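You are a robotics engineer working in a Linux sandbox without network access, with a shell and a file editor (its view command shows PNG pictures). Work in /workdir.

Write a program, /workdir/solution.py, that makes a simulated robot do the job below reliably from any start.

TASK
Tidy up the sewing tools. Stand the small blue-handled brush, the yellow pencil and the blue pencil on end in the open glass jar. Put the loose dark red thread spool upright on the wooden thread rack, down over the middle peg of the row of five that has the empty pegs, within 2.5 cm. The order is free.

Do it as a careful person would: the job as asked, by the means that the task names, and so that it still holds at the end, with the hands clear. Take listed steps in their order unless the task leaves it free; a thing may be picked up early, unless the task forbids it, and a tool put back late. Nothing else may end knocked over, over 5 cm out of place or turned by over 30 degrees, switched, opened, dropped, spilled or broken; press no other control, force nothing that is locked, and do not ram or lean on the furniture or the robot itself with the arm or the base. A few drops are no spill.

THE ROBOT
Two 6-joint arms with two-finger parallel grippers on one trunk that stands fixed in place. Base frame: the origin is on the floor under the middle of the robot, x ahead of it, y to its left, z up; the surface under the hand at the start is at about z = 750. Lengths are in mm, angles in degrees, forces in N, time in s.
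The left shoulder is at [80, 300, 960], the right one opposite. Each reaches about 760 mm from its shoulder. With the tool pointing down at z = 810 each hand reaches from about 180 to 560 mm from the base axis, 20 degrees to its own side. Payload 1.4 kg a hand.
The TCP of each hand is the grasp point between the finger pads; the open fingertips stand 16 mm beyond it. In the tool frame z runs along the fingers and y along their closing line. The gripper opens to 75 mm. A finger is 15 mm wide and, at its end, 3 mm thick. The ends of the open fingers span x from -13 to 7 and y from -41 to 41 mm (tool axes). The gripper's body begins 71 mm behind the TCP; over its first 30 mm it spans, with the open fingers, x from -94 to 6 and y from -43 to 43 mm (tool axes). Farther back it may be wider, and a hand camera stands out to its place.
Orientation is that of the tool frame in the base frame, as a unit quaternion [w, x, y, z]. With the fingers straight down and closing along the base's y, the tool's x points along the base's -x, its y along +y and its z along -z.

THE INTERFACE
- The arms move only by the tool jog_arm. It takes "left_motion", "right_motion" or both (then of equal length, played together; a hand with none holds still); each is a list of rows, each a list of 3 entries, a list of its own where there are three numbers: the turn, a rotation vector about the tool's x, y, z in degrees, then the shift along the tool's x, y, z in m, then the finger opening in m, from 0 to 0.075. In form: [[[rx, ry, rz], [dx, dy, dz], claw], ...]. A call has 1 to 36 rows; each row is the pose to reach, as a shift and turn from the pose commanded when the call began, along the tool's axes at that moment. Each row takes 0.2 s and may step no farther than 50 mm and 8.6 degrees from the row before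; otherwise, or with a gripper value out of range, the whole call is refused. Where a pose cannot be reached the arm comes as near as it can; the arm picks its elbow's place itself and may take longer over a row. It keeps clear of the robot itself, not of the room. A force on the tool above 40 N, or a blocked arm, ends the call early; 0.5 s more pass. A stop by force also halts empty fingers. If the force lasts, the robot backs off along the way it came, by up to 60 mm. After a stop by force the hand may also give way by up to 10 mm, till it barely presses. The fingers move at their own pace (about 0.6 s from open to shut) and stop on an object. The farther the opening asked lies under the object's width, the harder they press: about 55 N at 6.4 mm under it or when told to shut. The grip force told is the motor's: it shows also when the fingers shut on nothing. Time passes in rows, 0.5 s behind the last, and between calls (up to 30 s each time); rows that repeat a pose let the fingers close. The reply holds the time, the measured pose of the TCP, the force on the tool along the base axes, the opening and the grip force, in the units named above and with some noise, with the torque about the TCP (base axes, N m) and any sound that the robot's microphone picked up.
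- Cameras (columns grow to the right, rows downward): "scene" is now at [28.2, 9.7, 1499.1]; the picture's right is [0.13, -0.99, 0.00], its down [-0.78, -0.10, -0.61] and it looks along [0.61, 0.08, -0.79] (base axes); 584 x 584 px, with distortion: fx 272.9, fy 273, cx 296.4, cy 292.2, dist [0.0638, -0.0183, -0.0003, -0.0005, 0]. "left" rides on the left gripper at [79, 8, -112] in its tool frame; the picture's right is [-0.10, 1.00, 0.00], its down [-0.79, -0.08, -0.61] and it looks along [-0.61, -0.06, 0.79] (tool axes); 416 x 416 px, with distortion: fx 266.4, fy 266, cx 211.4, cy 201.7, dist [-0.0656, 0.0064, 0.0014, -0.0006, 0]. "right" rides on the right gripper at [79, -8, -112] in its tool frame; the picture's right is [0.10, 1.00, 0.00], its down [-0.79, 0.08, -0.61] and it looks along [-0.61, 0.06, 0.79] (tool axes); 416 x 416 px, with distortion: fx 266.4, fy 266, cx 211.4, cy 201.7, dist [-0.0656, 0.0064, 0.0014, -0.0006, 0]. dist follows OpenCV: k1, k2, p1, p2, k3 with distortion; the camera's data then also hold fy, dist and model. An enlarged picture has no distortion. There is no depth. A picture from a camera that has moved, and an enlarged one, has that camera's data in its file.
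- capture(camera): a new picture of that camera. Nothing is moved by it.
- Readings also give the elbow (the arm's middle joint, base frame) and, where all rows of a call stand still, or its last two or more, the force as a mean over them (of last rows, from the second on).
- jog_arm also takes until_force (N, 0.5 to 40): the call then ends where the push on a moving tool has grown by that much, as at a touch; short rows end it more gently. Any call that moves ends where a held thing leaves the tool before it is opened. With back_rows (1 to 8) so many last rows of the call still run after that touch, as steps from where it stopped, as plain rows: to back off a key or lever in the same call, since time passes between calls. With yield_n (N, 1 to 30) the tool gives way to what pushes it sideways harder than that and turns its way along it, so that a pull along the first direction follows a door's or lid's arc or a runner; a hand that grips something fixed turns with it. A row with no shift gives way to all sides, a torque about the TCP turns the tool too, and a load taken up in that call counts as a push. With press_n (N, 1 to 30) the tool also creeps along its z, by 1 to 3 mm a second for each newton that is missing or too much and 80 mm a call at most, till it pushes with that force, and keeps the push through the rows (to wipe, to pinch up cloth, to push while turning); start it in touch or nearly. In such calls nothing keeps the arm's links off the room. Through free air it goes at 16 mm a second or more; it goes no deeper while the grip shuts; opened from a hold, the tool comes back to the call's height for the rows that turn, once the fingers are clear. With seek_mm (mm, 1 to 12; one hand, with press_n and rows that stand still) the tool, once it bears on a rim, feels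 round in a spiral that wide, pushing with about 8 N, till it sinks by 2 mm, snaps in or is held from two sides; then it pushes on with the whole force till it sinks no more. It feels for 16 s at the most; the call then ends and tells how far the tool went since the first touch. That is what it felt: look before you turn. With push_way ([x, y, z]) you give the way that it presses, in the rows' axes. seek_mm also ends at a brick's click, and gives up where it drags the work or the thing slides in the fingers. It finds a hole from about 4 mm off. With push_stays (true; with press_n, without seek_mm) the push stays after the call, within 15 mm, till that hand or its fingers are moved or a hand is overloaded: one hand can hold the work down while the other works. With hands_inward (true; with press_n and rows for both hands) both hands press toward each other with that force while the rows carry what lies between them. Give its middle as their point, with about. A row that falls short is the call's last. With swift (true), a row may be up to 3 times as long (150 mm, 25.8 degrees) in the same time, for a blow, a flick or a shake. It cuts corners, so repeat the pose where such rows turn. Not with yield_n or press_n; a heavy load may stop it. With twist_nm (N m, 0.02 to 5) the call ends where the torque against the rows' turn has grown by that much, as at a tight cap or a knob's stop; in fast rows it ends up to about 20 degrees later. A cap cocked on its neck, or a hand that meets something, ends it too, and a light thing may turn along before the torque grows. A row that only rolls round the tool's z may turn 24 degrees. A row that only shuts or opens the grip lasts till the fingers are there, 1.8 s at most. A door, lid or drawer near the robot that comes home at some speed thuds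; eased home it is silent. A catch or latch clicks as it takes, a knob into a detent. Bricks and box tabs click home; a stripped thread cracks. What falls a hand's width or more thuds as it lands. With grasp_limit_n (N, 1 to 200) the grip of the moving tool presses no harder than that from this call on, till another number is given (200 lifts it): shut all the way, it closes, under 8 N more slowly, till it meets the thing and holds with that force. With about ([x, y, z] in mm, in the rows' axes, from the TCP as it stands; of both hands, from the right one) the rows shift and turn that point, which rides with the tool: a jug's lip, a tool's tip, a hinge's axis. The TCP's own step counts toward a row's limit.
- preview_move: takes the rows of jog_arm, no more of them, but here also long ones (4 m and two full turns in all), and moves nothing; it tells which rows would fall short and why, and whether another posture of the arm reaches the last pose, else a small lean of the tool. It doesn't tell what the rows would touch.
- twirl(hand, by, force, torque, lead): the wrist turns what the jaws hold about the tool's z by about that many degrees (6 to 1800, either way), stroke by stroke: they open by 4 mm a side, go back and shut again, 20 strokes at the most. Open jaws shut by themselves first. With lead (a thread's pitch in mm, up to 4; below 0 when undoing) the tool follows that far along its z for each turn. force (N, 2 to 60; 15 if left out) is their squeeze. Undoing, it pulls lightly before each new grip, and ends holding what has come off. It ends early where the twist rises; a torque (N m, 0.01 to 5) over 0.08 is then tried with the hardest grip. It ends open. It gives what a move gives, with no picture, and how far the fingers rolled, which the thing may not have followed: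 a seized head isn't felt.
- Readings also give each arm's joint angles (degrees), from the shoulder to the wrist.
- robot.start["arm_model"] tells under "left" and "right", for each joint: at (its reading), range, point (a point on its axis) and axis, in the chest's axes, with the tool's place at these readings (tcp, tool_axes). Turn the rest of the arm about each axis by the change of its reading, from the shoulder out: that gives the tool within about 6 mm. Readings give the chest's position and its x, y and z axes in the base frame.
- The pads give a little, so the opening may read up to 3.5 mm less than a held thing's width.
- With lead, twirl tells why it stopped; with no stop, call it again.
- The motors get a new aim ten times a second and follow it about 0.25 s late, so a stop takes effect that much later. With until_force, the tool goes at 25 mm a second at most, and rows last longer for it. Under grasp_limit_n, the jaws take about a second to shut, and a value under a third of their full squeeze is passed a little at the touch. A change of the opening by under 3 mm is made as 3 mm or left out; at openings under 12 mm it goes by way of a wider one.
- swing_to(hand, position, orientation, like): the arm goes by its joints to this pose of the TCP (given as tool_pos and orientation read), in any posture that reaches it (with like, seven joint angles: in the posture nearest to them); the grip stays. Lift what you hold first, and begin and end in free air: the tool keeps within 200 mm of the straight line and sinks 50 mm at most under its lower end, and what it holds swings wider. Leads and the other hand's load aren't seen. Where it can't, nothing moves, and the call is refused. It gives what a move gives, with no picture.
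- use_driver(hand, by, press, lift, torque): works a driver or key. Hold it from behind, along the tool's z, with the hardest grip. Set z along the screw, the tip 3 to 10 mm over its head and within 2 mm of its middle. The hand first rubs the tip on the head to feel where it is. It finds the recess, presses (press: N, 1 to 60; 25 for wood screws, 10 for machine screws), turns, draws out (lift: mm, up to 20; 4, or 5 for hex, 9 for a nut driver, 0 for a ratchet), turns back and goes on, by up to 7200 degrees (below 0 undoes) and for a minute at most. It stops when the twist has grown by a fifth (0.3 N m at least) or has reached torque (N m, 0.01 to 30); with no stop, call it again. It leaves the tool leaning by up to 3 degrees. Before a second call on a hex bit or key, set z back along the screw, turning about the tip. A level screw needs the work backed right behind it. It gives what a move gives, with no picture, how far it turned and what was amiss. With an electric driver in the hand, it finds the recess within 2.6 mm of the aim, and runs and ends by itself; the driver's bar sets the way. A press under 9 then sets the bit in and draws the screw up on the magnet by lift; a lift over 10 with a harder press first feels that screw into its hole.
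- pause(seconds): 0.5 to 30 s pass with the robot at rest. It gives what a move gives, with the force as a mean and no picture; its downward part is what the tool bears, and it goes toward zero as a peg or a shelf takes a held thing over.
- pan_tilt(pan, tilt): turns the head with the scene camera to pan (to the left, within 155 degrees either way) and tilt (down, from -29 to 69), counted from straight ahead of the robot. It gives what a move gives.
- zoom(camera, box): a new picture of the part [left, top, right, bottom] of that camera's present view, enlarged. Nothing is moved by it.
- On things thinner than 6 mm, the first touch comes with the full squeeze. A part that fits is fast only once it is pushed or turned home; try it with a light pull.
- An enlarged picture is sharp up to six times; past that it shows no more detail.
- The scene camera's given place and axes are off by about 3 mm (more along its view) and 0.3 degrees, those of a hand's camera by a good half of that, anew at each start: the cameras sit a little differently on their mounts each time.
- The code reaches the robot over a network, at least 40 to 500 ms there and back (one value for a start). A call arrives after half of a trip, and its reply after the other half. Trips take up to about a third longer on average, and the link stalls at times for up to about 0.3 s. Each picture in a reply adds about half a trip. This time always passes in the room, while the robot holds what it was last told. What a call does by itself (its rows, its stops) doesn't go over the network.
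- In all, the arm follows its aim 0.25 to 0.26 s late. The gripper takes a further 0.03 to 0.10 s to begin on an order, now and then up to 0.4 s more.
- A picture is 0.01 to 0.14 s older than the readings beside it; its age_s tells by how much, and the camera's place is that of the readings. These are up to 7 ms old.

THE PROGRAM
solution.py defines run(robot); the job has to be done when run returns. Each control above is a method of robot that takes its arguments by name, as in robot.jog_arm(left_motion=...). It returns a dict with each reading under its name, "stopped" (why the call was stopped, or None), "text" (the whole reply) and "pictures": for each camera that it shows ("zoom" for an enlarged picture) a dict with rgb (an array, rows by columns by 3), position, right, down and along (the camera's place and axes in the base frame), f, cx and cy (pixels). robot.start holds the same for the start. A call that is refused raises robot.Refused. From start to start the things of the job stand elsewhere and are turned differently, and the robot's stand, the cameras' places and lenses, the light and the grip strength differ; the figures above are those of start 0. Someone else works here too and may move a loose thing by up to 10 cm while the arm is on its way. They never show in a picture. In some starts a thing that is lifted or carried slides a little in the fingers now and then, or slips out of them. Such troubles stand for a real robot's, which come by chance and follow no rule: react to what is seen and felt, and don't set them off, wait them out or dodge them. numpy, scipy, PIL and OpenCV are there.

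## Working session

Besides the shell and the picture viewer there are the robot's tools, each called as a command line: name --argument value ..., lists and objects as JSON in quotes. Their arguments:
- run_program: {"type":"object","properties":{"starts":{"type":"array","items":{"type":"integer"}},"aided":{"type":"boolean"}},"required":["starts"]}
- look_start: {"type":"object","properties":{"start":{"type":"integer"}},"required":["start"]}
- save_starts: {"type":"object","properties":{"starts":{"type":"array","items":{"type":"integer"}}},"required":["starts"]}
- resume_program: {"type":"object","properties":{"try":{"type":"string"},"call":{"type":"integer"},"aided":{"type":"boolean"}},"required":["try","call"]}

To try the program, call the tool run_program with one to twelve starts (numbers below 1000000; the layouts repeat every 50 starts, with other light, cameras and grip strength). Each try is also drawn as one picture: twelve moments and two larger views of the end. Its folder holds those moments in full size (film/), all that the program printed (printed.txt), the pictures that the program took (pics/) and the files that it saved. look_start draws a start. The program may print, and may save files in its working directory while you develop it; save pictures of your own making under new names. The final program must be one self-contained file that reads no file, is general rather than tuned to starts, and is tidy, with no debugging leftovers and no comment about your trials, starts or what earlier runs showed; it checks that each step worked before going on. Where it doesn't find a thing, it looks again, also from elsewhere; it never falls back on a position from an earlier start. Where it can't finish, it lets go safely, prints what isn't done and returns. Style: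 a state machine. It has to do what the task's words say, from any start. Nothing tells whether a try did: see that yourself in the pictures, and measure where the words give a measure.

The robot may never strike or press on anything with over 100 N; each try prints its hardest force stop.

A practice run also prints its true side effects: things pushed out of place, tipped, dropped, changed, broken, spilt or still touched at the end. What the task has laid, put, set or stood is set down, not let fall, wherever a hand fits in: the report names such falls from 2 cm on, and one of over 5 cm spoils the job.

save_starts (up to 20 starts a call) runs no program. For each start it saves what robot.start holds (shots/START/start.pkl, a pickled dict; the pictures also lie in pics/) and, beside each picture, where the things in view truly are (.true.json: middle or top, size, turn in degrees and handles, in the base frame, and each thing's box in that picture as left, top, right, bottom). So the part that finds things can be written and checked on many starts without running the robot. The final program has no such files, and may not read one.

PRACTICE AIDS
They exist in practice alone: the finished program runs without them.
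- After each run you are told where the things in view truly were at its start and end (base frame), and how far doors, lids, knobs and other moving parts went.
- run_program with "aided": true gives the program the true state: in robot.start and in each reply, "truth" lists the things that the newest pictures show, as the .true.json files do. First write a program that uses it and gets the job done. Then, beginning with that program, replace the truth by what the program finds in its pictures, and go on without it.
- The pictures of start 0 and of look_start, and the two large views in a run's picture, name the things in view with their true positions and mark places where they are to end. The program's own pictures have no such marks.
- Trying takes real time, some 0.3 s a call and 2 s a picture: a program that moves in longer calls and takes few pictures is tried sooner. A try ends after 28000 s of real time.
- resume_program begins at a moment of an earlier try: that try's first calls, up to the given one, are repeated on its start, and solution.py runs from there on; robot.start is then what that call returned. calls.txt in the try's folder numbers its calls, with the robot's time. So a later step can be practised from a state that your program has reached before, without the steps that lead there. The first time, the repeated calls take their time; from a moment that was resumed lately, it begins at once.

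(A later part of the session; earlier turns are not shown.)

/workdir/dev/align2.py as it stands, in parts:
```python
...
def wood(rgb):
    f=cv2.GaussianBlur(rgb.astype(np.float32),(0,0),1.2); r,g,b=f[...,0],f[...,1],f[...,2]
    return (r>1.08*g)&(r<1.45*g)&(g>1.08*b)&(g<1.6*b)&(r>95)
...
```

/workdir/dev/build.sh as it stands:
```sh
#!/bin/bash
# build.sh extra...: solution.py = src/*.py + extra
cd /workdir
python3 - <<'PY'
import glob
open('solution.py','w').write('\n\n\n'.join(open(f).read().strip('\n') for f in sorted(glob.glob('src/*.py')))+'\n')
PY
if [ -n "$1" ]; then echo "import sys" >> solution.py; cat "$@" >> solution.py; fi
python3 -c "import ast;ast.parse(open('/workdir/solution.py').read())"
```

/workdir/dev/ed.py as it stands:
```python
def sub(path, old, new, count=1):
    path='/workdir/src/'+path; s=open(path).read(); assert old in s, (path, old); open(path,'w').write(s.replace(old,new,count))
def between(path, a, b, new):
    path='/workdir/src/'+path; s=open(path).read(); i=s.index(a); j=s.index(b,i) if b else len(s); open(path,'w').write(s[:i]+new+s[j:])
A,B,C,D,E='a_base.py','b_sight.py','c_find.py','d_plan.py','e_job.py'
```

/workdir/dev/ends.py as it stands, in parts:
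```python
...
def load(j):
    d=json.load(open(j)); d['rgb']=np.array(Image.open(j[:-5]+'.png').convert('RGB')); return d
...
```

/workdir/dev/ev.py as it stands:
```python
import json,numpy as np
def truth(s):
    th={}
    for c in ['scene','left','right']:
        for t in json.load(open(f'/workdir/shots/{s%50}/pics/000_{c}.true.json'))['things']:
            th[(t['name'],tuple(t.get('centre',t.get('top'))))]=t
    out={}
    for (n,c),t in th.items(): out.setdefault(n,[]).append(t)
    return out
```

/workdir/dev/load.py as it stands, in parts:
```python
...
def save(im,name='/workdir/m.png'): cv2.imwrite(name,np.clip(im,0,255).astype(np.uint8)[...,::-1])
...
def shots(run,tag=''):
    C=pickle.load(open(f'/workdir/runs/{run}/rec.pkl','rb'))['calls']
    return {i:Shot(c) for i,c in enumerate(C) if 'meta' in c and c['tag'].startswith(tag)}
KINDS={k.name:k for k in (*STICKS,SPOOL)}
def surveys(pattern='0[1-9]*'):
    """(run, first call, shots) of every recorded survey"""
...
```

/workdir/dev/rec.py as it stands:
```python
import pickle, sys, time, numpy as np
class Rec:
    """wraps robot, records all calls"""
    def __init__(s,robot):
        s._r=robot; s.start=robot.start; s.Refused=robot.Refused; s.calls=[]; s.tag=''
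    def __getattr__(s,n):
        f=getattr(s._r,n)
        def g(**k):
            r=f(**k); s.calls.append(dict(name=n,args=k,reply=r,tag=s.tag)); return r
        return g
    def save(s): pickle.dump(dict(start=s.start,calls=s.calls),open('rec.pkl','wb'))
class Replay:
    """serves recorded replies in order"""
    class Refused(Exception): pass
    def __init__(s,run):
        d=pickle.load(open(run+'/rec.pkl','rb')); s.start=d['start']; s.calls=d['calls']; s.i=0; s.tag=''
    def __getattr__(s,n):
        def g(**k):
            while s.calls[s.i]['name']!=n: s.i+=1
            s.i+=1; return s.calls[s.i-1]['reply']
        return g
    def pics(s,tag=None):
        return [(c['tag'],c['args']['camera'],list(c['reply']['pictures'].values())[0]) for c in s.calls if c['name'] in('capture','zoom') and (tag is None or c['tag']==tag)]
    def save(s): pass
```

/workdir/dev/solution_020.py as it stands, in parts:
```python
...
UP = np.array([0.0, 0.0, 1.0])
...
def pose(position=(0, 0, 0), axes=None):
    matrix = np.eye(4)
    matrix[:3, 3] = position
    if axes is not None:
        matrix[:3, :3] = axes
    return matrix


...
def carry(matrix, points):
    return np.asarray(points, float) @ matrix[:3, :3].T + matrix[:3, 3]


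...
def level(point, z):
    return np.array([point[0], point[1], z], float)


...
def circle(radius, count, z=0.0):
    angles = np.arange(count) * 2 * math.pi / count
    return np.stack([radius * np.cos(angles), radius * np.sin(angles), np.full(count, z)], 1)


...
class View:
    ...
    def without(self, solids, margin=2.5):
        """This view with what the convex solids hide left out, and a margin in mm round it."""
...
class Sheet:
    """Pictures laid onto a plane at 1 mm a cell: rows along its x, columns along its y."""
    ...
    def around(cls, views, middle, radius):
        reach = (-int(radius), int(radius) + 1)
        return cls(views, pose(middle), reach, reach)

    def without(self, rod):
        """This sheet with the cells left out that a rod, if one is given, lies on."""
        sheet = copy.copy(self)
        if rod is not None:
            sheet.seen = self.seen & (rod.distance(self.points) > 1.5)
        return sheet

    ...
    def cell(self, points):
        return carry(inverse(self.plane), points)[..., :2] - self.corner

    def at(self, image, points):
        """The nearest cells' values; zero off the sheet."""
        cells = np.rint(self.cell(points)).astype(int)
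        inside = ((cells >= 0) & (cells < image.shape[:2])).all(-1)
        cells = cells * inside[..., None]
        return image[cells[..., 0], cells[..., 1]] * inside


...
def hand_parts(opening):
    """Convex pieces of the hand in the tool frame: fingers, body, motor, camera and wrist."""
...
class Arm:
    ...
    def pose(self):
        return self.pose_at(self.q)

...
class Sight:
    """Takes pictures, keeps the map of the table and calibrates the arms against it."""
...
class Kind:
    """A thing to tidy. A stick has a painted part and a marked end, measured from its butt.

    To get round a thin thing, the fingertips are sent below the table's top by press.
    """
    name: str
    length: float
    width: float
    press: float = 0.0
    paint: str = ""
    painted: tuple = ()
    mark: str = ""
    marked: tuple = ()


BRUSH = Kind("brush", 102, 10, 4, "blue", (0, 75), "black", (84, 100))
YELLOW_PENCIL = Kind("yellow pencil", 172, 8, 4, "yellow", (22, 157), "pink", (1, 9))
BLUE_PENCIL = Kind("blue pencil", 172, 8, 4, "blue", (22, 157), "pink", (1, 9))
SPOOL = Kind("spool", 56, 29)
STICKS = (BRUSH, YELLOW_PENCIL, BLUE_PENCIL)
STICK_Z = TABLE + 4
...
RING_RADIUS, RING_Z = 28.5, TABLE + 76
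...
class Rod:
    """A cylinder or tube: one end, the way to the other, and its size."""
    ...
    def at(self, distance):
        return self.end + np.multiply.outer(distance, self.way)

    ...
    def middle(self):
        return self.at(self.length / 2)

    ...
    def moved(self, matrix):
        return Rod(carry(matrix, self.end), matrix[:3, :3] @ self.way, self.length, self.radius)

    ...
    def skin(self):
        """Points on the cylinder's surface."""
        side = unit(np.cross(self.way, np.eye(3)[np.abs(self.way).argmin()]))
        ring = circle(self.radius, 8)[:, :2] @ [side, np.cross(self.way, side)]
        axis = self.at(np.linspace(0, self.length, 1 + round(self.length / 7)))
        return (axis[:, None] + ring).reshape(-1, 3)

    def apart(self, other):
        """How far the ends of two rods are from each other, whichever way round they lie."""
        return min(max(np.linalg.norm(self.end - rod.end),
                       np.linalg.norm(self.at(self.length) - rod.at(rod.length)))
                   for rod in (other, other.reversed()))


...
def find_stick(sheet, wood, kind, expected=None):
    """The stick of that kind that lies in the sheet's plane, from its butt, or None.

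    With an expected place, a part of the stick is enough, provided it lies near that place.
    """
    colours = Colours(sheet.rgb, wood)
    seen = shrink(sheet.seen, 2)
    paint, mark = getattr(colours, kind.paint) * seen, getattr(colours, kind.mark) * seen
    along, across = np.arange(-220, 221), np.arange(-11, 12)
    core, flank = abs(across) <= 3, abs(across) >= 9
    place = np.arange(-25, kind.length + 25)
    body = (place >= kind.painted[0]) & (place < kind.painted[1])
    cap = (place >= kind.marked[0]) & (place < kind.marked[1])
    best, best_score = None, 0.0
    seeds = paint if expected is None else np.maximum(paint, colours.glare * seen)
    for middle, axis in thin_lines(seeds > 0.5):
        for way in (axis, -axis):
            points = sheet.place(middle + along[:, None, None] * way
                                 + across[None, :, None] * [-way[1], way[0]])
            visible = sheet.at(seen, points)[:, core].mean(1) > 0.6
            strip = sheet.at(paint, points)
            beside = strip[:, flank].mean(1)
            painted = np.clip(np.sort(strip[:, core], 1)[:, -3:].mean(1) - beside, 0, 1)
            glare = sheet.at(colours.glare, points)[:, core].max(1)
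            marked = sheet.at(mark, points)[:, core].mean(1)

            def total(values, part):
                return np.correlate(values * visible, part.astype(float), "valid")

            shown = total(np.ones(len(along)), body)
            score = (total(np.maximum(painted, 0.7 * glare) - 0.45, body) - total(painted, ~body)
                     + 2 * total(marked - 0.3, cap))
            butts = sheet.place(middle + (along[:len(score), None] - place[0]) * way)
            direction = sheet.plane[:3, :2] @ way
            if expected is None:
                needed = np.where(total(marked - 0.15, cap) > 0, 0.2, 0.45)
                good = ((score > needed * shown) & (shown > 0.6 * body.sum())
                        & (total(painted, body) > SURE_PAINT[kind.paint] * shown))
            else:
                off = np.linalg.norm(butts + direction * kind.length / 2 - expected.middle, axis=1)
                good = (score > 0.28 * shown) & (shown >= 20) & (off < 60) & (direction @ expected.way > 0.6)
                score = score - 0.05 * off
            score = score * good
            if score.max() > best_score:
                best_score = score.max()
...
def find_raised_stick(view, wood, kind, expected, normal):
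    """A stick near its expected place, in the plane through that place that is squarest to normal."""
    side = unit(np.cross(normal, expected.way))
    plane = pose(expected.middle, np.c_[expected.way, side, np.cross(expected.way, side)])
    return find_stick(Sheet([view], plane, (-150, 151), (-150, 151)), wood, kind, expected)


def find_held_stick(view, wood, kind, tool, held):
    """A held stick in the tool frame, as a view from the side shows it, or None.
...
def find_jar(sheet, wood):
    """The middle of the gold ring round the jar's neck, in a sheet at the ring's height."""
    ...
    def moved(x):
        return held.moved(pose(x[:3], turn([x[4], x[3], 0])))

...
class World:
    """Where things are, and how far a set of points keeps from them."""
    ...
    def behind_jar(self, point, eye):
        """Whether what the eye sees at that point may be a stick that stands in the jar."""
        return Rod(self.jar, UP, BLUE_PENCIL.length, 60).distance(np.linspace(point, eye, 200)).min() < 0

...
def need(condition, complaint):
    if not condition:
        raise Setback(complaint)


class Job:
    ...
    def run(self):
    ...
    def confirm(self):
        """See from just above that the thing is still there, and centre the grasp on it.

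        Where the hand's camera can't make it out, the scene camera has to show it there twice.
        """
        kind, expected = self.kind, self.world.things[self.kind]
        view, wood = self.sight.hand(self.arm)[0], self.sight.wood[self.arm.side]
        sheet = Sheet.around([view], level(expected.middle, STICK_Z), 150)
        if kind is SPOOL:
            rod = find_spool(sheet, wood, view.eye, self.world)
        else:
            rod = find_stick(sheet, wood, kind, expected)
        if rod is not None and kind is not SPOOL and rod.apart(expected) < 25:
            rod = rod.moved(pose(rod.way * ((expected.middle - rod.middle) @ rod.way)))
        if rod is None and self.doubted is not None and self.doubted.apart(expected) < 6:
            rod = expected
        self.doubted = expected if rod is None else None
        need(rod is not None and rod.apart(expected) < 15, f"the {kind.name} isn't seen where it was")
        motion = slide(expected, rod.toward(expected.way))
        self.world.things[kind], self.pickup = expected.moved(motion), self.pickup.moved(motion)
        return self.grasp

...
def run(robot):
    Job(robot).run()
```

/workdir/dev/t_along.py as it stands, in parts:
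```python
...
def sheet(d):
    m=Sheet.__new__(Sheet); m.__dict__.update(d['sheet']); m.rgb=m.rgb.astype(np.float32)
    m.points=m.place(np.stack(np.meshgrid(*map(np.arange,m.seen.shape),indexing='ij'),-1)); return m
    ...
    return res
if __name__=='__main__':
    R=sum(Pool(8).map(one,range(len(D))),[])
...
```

View /workdir/m.png

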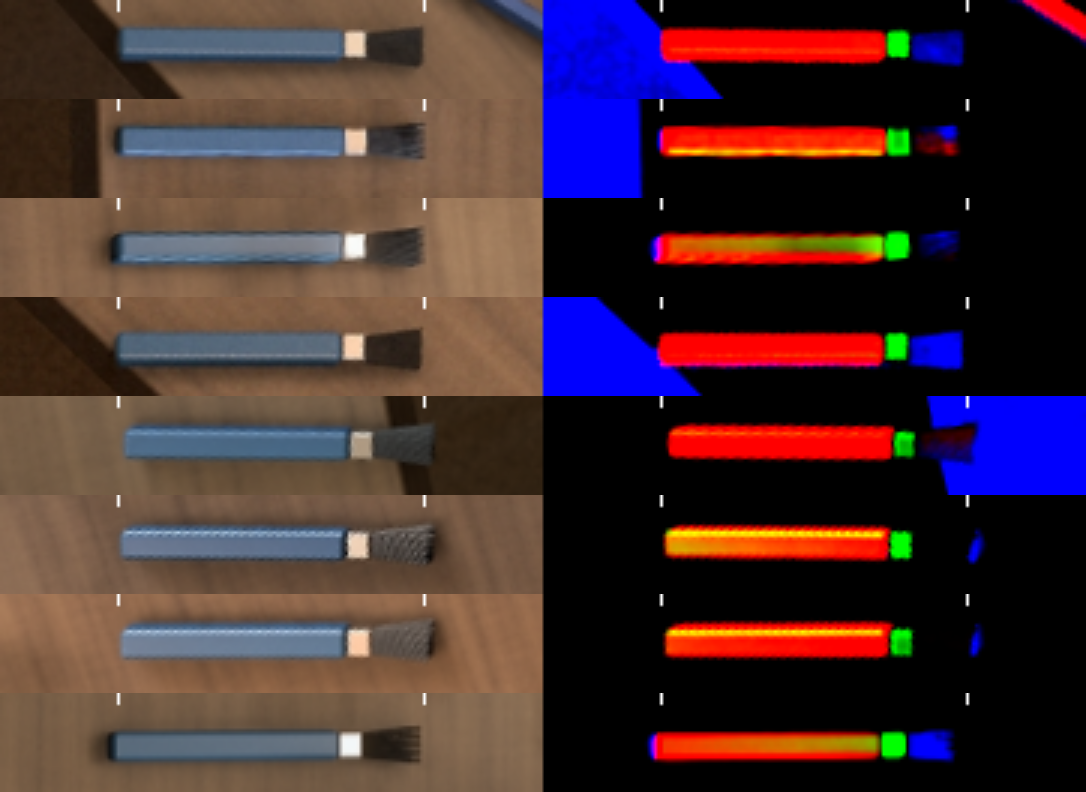

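```bash
cd /workdir && python3 - <<'PY'
exec(open('dev/ed.py').read())
sub(C,'''    """A thing to tidy. A stick has a painted part and a marked end, measured from its butt.

''','''    """A thing to tidy. A stick has a painted part and marks of other colours, measured from its butt.

''')
sub(C,'''    mark: str = ""
    marked: tuple = ()
''','''    marks: tuple = ()
''')
sub(C,'''(0, 75), "black", (84, 100))''','''(0, 74), (("glare", 76, 82), ("black", 86, 96)))''')
sub(C,'''"yellow", (22, 157), "pink", (1, 9))''','''"yellow", (22, 157), (("pink", 1, 9),))''')
sub(C,'''"blue", (22, 157), "pink", (1, 9))''','''"blue", (22, 157), (("pink", 1, 9),))''')
sub(C,'''    paint, mark = getattr(colours, kind.paint) * seen, getattr(colours, kind.mark) * seen
''','''    paint = getattr(colours, kind.paint) * seen
''')
sub(C,'''    cap = (place >= kind.marked[0]) & (place < kind.marked[1])
''','')
sub(C,'''            marked = sheet.at(mark, points)[:, core].mean(1)

            def total(values, part):
                return np.correlate(values * visible, part.astype(float), "valid")

            shown = total(np.ones(len(along)), body)
            score = (total(np.maximum(painted, 0.7 * glare) - 0.45, body) - total(painted, ~body)
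                     + 2 * total(marked - 0.3, cap))
''','''            marks = [(standing_out(sheet.at(getattr(colours, name), points)), (place >= low) & (place < high))
                     for name, low, high in kind.marks]

            def total(values, part):
                return np.correlate(values * visible, part.astype(float), "valid")

            shown = total(np.ones(len(along)), body)
            score = (total(painted + 0.7 * glare * (1 - painted) - 0.45, body) - total(painted, ~body)
                     + 2 * sum(total(mark - 0.3, part) for mark, part in marks))
''')
sub(C,'''                needed = np.where(total(marked - 0.15, cap) > 0, 0.2, 0.45)
''','''                needed = np.where(sum(total(mark - 0.15, part) for mark, part in marks) > 0, 0.2, 0.45)
''')
sub(C,'''    best, best_score = None, 0.0
    seeds = paint''','''
    def standing_out(strip):
        return np.maximum(strip[:, core].mean(1) - np.minimum(strip[:, 0], strip[:, -1]), 0)

    best, best_score = None, 0.0
    seeds = paint''')
sub(E,'''        if rod is None and self.doubted is not None and self.doubted.apart(expected) < 6:
            rod = expected
        self.doubted = expected if rod is None else None
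        need(rod is not None and rod.apart(expected) < 15, f"the {kind.name} isn't seen where it was")
''','''        if rod is None or rod.apart(expected) >= 15:
            rod = expected if self.doubted is not None and self.doubted.apart(expected) < 6 else None
        self.doubted = expected if rod is None else None
        need(rod is not None, f"the {kind.name} isn't seen where it was")
''')
PY
cd dev && python3 t_along.py
cat > t_reg.py <<'PY'
from load import *
import solution_020 as O, os
from multiprocessing import Pool
OK={k.name:k for k in O.STICKS}
def orod(r): return O.Rod(r.end,r.way,r.length,r.radius)
def one(run):
    out=[]
    for i,s in sorted(shots(run,'').items()):
        st,_,kn=s.tag.partition(':')
        if kn not in OK or st not in('confirm','show','insert'): continue
        kind=KINDS[kn]; solids=[carry(s.tool,p) for p in hand_parts(round(s.opening))[:-1]]
        if st=='confirm':
            e=s.things[kn]; sh=Sheet.around([s.view.without(solids)],level(e.middle,STICK_Z),150); w=s.wood[s.camera]
            a,b=O.find_stick(sh,w,OK[kn],e),find_stick(sh,w,kind,e)
        else:
            alike=[r.skin() for k,r in s.things.items() if k!=kn and KINDS[k].paint==kind.paint and r is not None]
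            v=s.view.without(solids,0).without(alike); w=s.wood['scene']
            if st=='show': e=s.held; a,b=O.find_held_stick(v,w,OK[kn],s.tool,orod(e)),find_held_stick(v,w,kind,s.tool,e)
            else:
                e=s.held.moved(s.tool); a,b=O.find_raised_stick(v,w,OK[kn],orod(e),v.eye-e.middle),find_raised_stick(v,w,kind,e,v.eye-e.middle)
        f=lambda r:None if r is None else round(float(e.apart(r)),1)
        out.append((st,kn,run,i,f(a),f(b),None if a is None or b is None else round(float(b.apart(a)),1)))
    return out
if __name__=='__main__':
    runs=[p.split('/')[3] for p in sorted(glob.glob('/workdir/runs/01[348]*/rec.pkl')+glob.glob('/workdir/runs/02*/rec.pkl'))]
    R=sum(Pool(2).map(one,runs),[]); pickle.dump(R,open('reg.pkl','wb'))
    for st in('confirm','show','insert'):
        for kn in OK:
            r=[x for x in R if x[:2]==(st,kn)]
            print(st,kn,len(r),'none old/new',sum(x[4] is None for x in r),sum(x[5] is None for x in r),'diffs',[(x[2][1:].replace('_start','/'),)+x[3:6] for x in r if (x[4] is None)!=(x[5] is None) or (x[6] or 0)>3.5])
PY
time python3 t_reg.py
```

```text
br missed []
  far []
   0 45 28 along -0.5+-1.5 (-3.2..1.3) across 0.2+-1.6
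   45 135 66 along 0.4+-1.6 (-3.0..4.1) across 0.3+-2.7
   135 181 28 along 1.7+-1.1 (-0.6..3.3) across -0.6+-1.3
yp missed [('013_start13', 0), ('013_start13', 1)]
  far [('014_start22', 0, 86, -246), ('014_start22', 1, 86, -246), ('019_start38', 0, 207, -244), ('019_start38', 1, 207, -244)]
   0 45 38 along 1.2+-1.8 (-2.4..4.3) across -0.3+-1.2
   45 135 64 along 1.0+-0.9 (-1.6..2.7) across -0.1+-2.5
   135 181 14 along 2.3+-2.2 (-0.3..7.2) across -2.4+-1.3
bp missed []
  far []
   0 45 22 along -0.0+-0.9 (-1.6..1.4) across 0.6+-0.9
   45 135 88 along 1.3+-1.1 (-1.5..3.1) across 0.7+-2.7
   135 181 12 along 1.3+-1.0 (-0.9..2.5) across 0.3+-1.2
confirm brush 69 none old/new 19 13 diffs [('13/2', 41, None, 6.6), ('13/2', 53, None, 7.0), ('14/7', 41, 1.2, 8.3), ('18/52', 41, None, 8.7), ('18/52', 53, None, 9.0), ('21/46', 41, None, 7.4), ('21/46', 53, None, 8.7)]
confirm yellow pencil 67 none old/new 16 4 diffs [('13/11', 68, None, 1.8), ('13/11', 81, None, 1.6), ('13/13', 83, None, 4.1), ('13/13', 96, None, 4.1), ('13/8', 71, None, 2.3), ('14/21', 82, None, 2.2), ('14/21', 94, None, 2.3), ('18/25', 72, None, 4.0), ('18/25', 85, None, 1.3), ('18/50', 114, None, 2.7), ('21/42', 87, None, 2.5), ('21/42', 100, None, 1.4)]
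confirm blue pencil 55 none old/new 3 3 diffs []
show brush 50 none old/new 4 4 diffs [('13/51', 47, 7.5, 7.5), ('14/18', 48, 11.7, 9.8), ('18/9', 48, 7.2, 6.2), ('21/42', 63, 8.3, 7.4), ('21/45', 68, 13.5, 13.0)]
show yellow pencil 48 none old/new 0 0 diffs []
show blue pencil 46 none old/new 0 0 diffs []
insert brush 64 none old/new 14 13 diffs [('21/46', 63, None, 38.6)]
insert yellow pencil 58 none old/new 7 7 diffs []
insert blue pencil 65 none old/new 18 18 diffs []
real	0m45.576s
user	1m10.237s
sys	0m4.614s
```

```bash
cd /workdir/dev && cat > t_phantom.py <<'PY'
from load import *
import solution_020 as O
from multiprocessing import Pool
def one(run):
    out=[]
    for _,i,g in surveys(run):
        vs=[s.view for s in g[:8]]; w=g[0].wood['scene']; m=Sheet(vs,pose(UP*STICK_Z),*Sight.AREA)
        W=World(); W.jar=find_jar(Sheet(vs,pose(UP*RING_Z),*Sight.AREA),w)
        res=[]
        for F,K in ((O.find_stick,O.STICKS),(find_stick,STICKS)):
            bp=F(m,w,K[2]); res.append([F(m.without(bp),w,K[0]),F(m,w,K[1]),bp])
        for k,a,b in zip(('br','yp','bp'),*res):
            a,b=[None if r is None else ('jar' if W.jar is not None and W.behind_jar(r.middle,vs[0].eye) else r.middle[:2].round()) for r in (a,b)]
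            same=(a is None and b is None) or (isinstance(a,str) and isinstance(b,str)) or (isinstance(a,np.ndarray) and isinstance(b,np.ndarray) and math.dist(a,b)<35)
            out.append((same,run,i,k,a,b))
    return out
if __name__=='__main__':
    runs=[p.split('/')[3] for p in sorted(glob.glob('/workdir/runs/01[348]*/rec.pkl')+glob.glob('/workdir/runs/02*/rec.pkl'))]
    R=sum(Pool(2).map(one,runs),[]); print(len(R))
    print([(r[1][1:].replace('_start','/'),)+r[2:] for r in R if not r[0]])
PY
time python3 t_phantom.py
cat > t_none.py <<'PY'
from load import *
R=[x for x in pickle.load(open('reg.pkl','rb')) if x[0]=='confirm' and x[5] is None]
tiles=[]
for st,kn,run,i,*_ in R:
    s=shots(run,'confirm')[i]; e=s.things[kn]; sh=Sheet.around([s.view],level(e.middle,STICK_Z),100)
    im=np.clip(sh.rgb*sh.seen[...,None],0,255).astype(np.uint8)
    for p,rad in ((e.end,5),(e.at(e.length),2)):
        a,b=sh.cell(p); cv2.circle(im,(int(b),int(a)),rad,(255,0,0),1)
    cv2.putText(im,run[1:].replace('_start','/')+' '+kn[:6],(2,12),0,0.4,(255,255,255)); tiles.append(im)
while len(tiles)%7: tiles.append(tiles[0]*0)
save(np.vstack([np.hstack(tiles[i:i+7]) for i in range(0,len(tiles),7)]))
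PY
python3 t_none.py
```

```text
840
[('13/12', 241, 'br', 'jar', None), ('13/12', 268, 'br', 'jar', None), ('13/13', 189, 'br', None, 'jar'), ('13/6', 109, 'br', 'jar', None), ('13/6', 138, 'br', 'jar', None), ('13/6', 167, 'br', 'jar', None), ('13/8', 151, 'br', 'jar', None), ('13/8', 178, 'br', 'jar', None), ('14/12', 91, 'br', None, 'jar'), ('14/15', 60, 'br', 'jar', None), ('14/15', 145, 'br', 'jar', None), ('14/17', 137, 'br', 'jar', None), ('14/18', 101, 'br', 'jar', None), ('14/18', 101, 'yp', None, 'jar'), ('14/22', 113, 'br', 'jar', None), ('14/23', 162, 'br', 'jar', None), ('14/23', 187, 'br', 'jar', None), ('14/24', 151, 'br', 'jar', None), ('18/26', 132, 'br', 'jar', None), ('18/26', 153, 'br', 'jar', None), ('18/50', 147, 'br', 'jar', None), ('18/50', 166, 'br', 'jar', None), ('18/55', 112, 'br', 'jar', None), ('18/55', 157, 'br', 'jar', None), ('21/40', 90, 'br', 'jar', None), ('21/45', 111, 'br', 'jar', None)]
real	6m54.610s
user	12m5.307s
sys	0m16.970s
```

View /workdir/m.png

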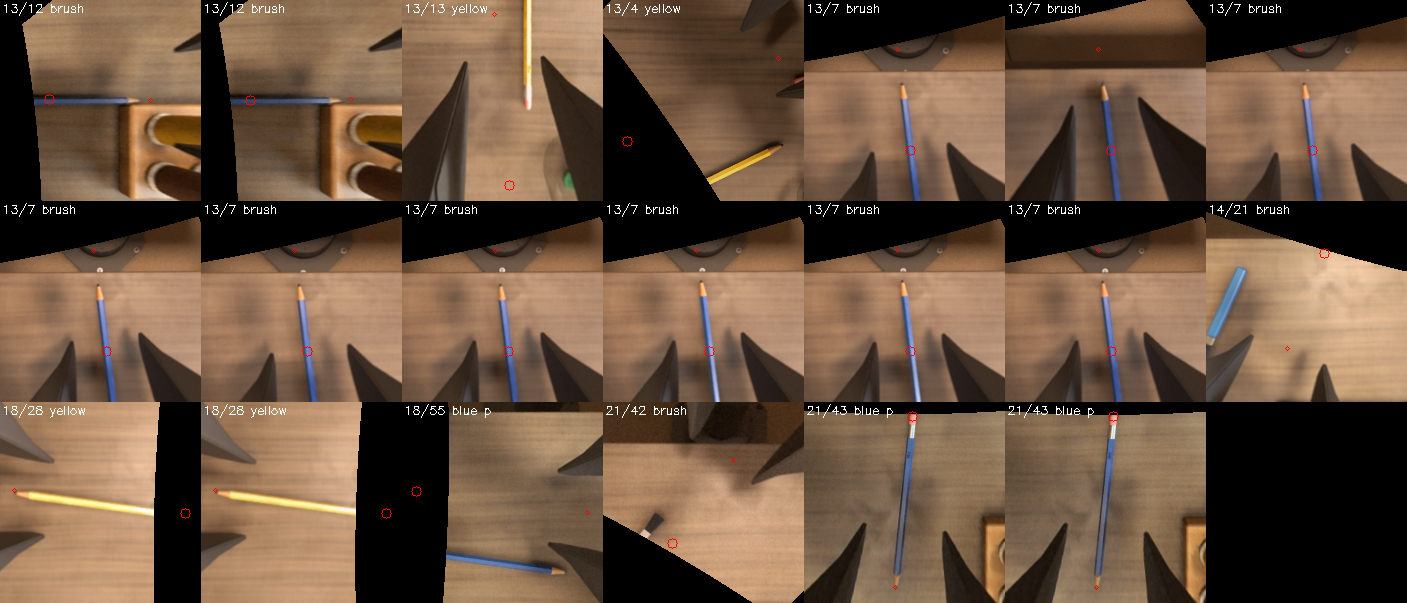

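```bash
cd /workdir && dev/build.sh && awk 'length>110{print FILENAME": "FNR}' solution.py; grep -c "import sys\|/workdir\|open(" solution.py; diff dev/solution_020.py solution.py
```

```text
0
713c713
<     """A thing to tidy. A stick has a painted part and a marked end, measured from its butt.
---
>     """A thing to tidy. A stick has a painted part and marks of other colours, measured from its butt.
723,724c723
<     mark: str = ""
<     marked: tuple = ()
---
>     marks: tuple = ()
727,729c726,728
< BRUSH = Kind("brush", 102, 10, 4, "blue", (0, 75), "black", (84, 100))
< YELLOW_PENCIL = Kind("yellow pencil", 172, 8, 4, "yellow", (22, 157), "pink", (1, 9))
< BLUE_PENCIL = Kind("blue pencil", 172, 8, 4, "blue", (22, 157), "pink", (1, 9))
---
> BRUSH = Kind("brush", 102, 10, 4, "blue", (0, 74), (("glare", 76, 82), ("black", 86, 96)))
> YELLOW_PENCIL = Kind("yellow pencil", 172, 8, 4, "yellow", (22, 157), (("pink", 1, 9),))
> BLUE_PENCIL = Kind("blue pencil", 172, 8, 4, "blue", (22, 157), (("pink", 1, 9),))
833c832
<     paint, mark = getattr(colours, kind.paint) * seen, getattr(colours, kind.mark) * seen
---
>     paint = getattr(colours, kind.paint) * seen
838c837,840
<     cap = (place >= kind.marked[0]) & (place < kind.marked[1])
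---
> 
>     def standing_out(strip):
>         return np.maximum(strip[:, core].mean(1) - np.minimum(strip[:, 0], strip[:, -1]), 0)
> 
850c852,853
<             marked = sheet.at(mark, points)[:, core].mean(1)
---
>             marks = [(standing_out(sheet.at(getattr(colours, name), points)), (place >= low) & (place < high))
>                      for name, low, high in kind.marks]
856,857c859,860
<             score = (total(np.maximum(painted, 0.7 * glare) - 0.45, body) - total(painted, ~body)
<                      + 2 * total(marked - 0.3, cap))
---
>             score = (total(painted + 0.7 * glare * (1 - painted) - 0.45, body) - total(painted, ~body)
>                      + 2 * sum(total(mark - 0.3, part) for mark, part in marks))
861c864
<                 needed = np.where(total(marked - 0.15, cap) > 0, 0.2, 0.45)
---
>                 needed = np.where(sum(total(mark - 0.15, part) for mark, part in marks) > 0, 0.2, 0.45)
1669,1670c1672,1673
<         if rod is None and self.doubted is not None and self.doubted.apart(expected) < 6:
<             rod = expected
---
>         if rod is None or rod.apart(expected) >= 15:
>             rod = expected if self.doubted is not None and self.doubted.apart(expected) < 6 else None
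1672c1675
<         need(rod is not None and rod.apart(expected) < 15, f"the {kind.name} isn't seen where it was")
---
>         need(rod is not None, f"the {kind.name} isn't seen where it was")
```

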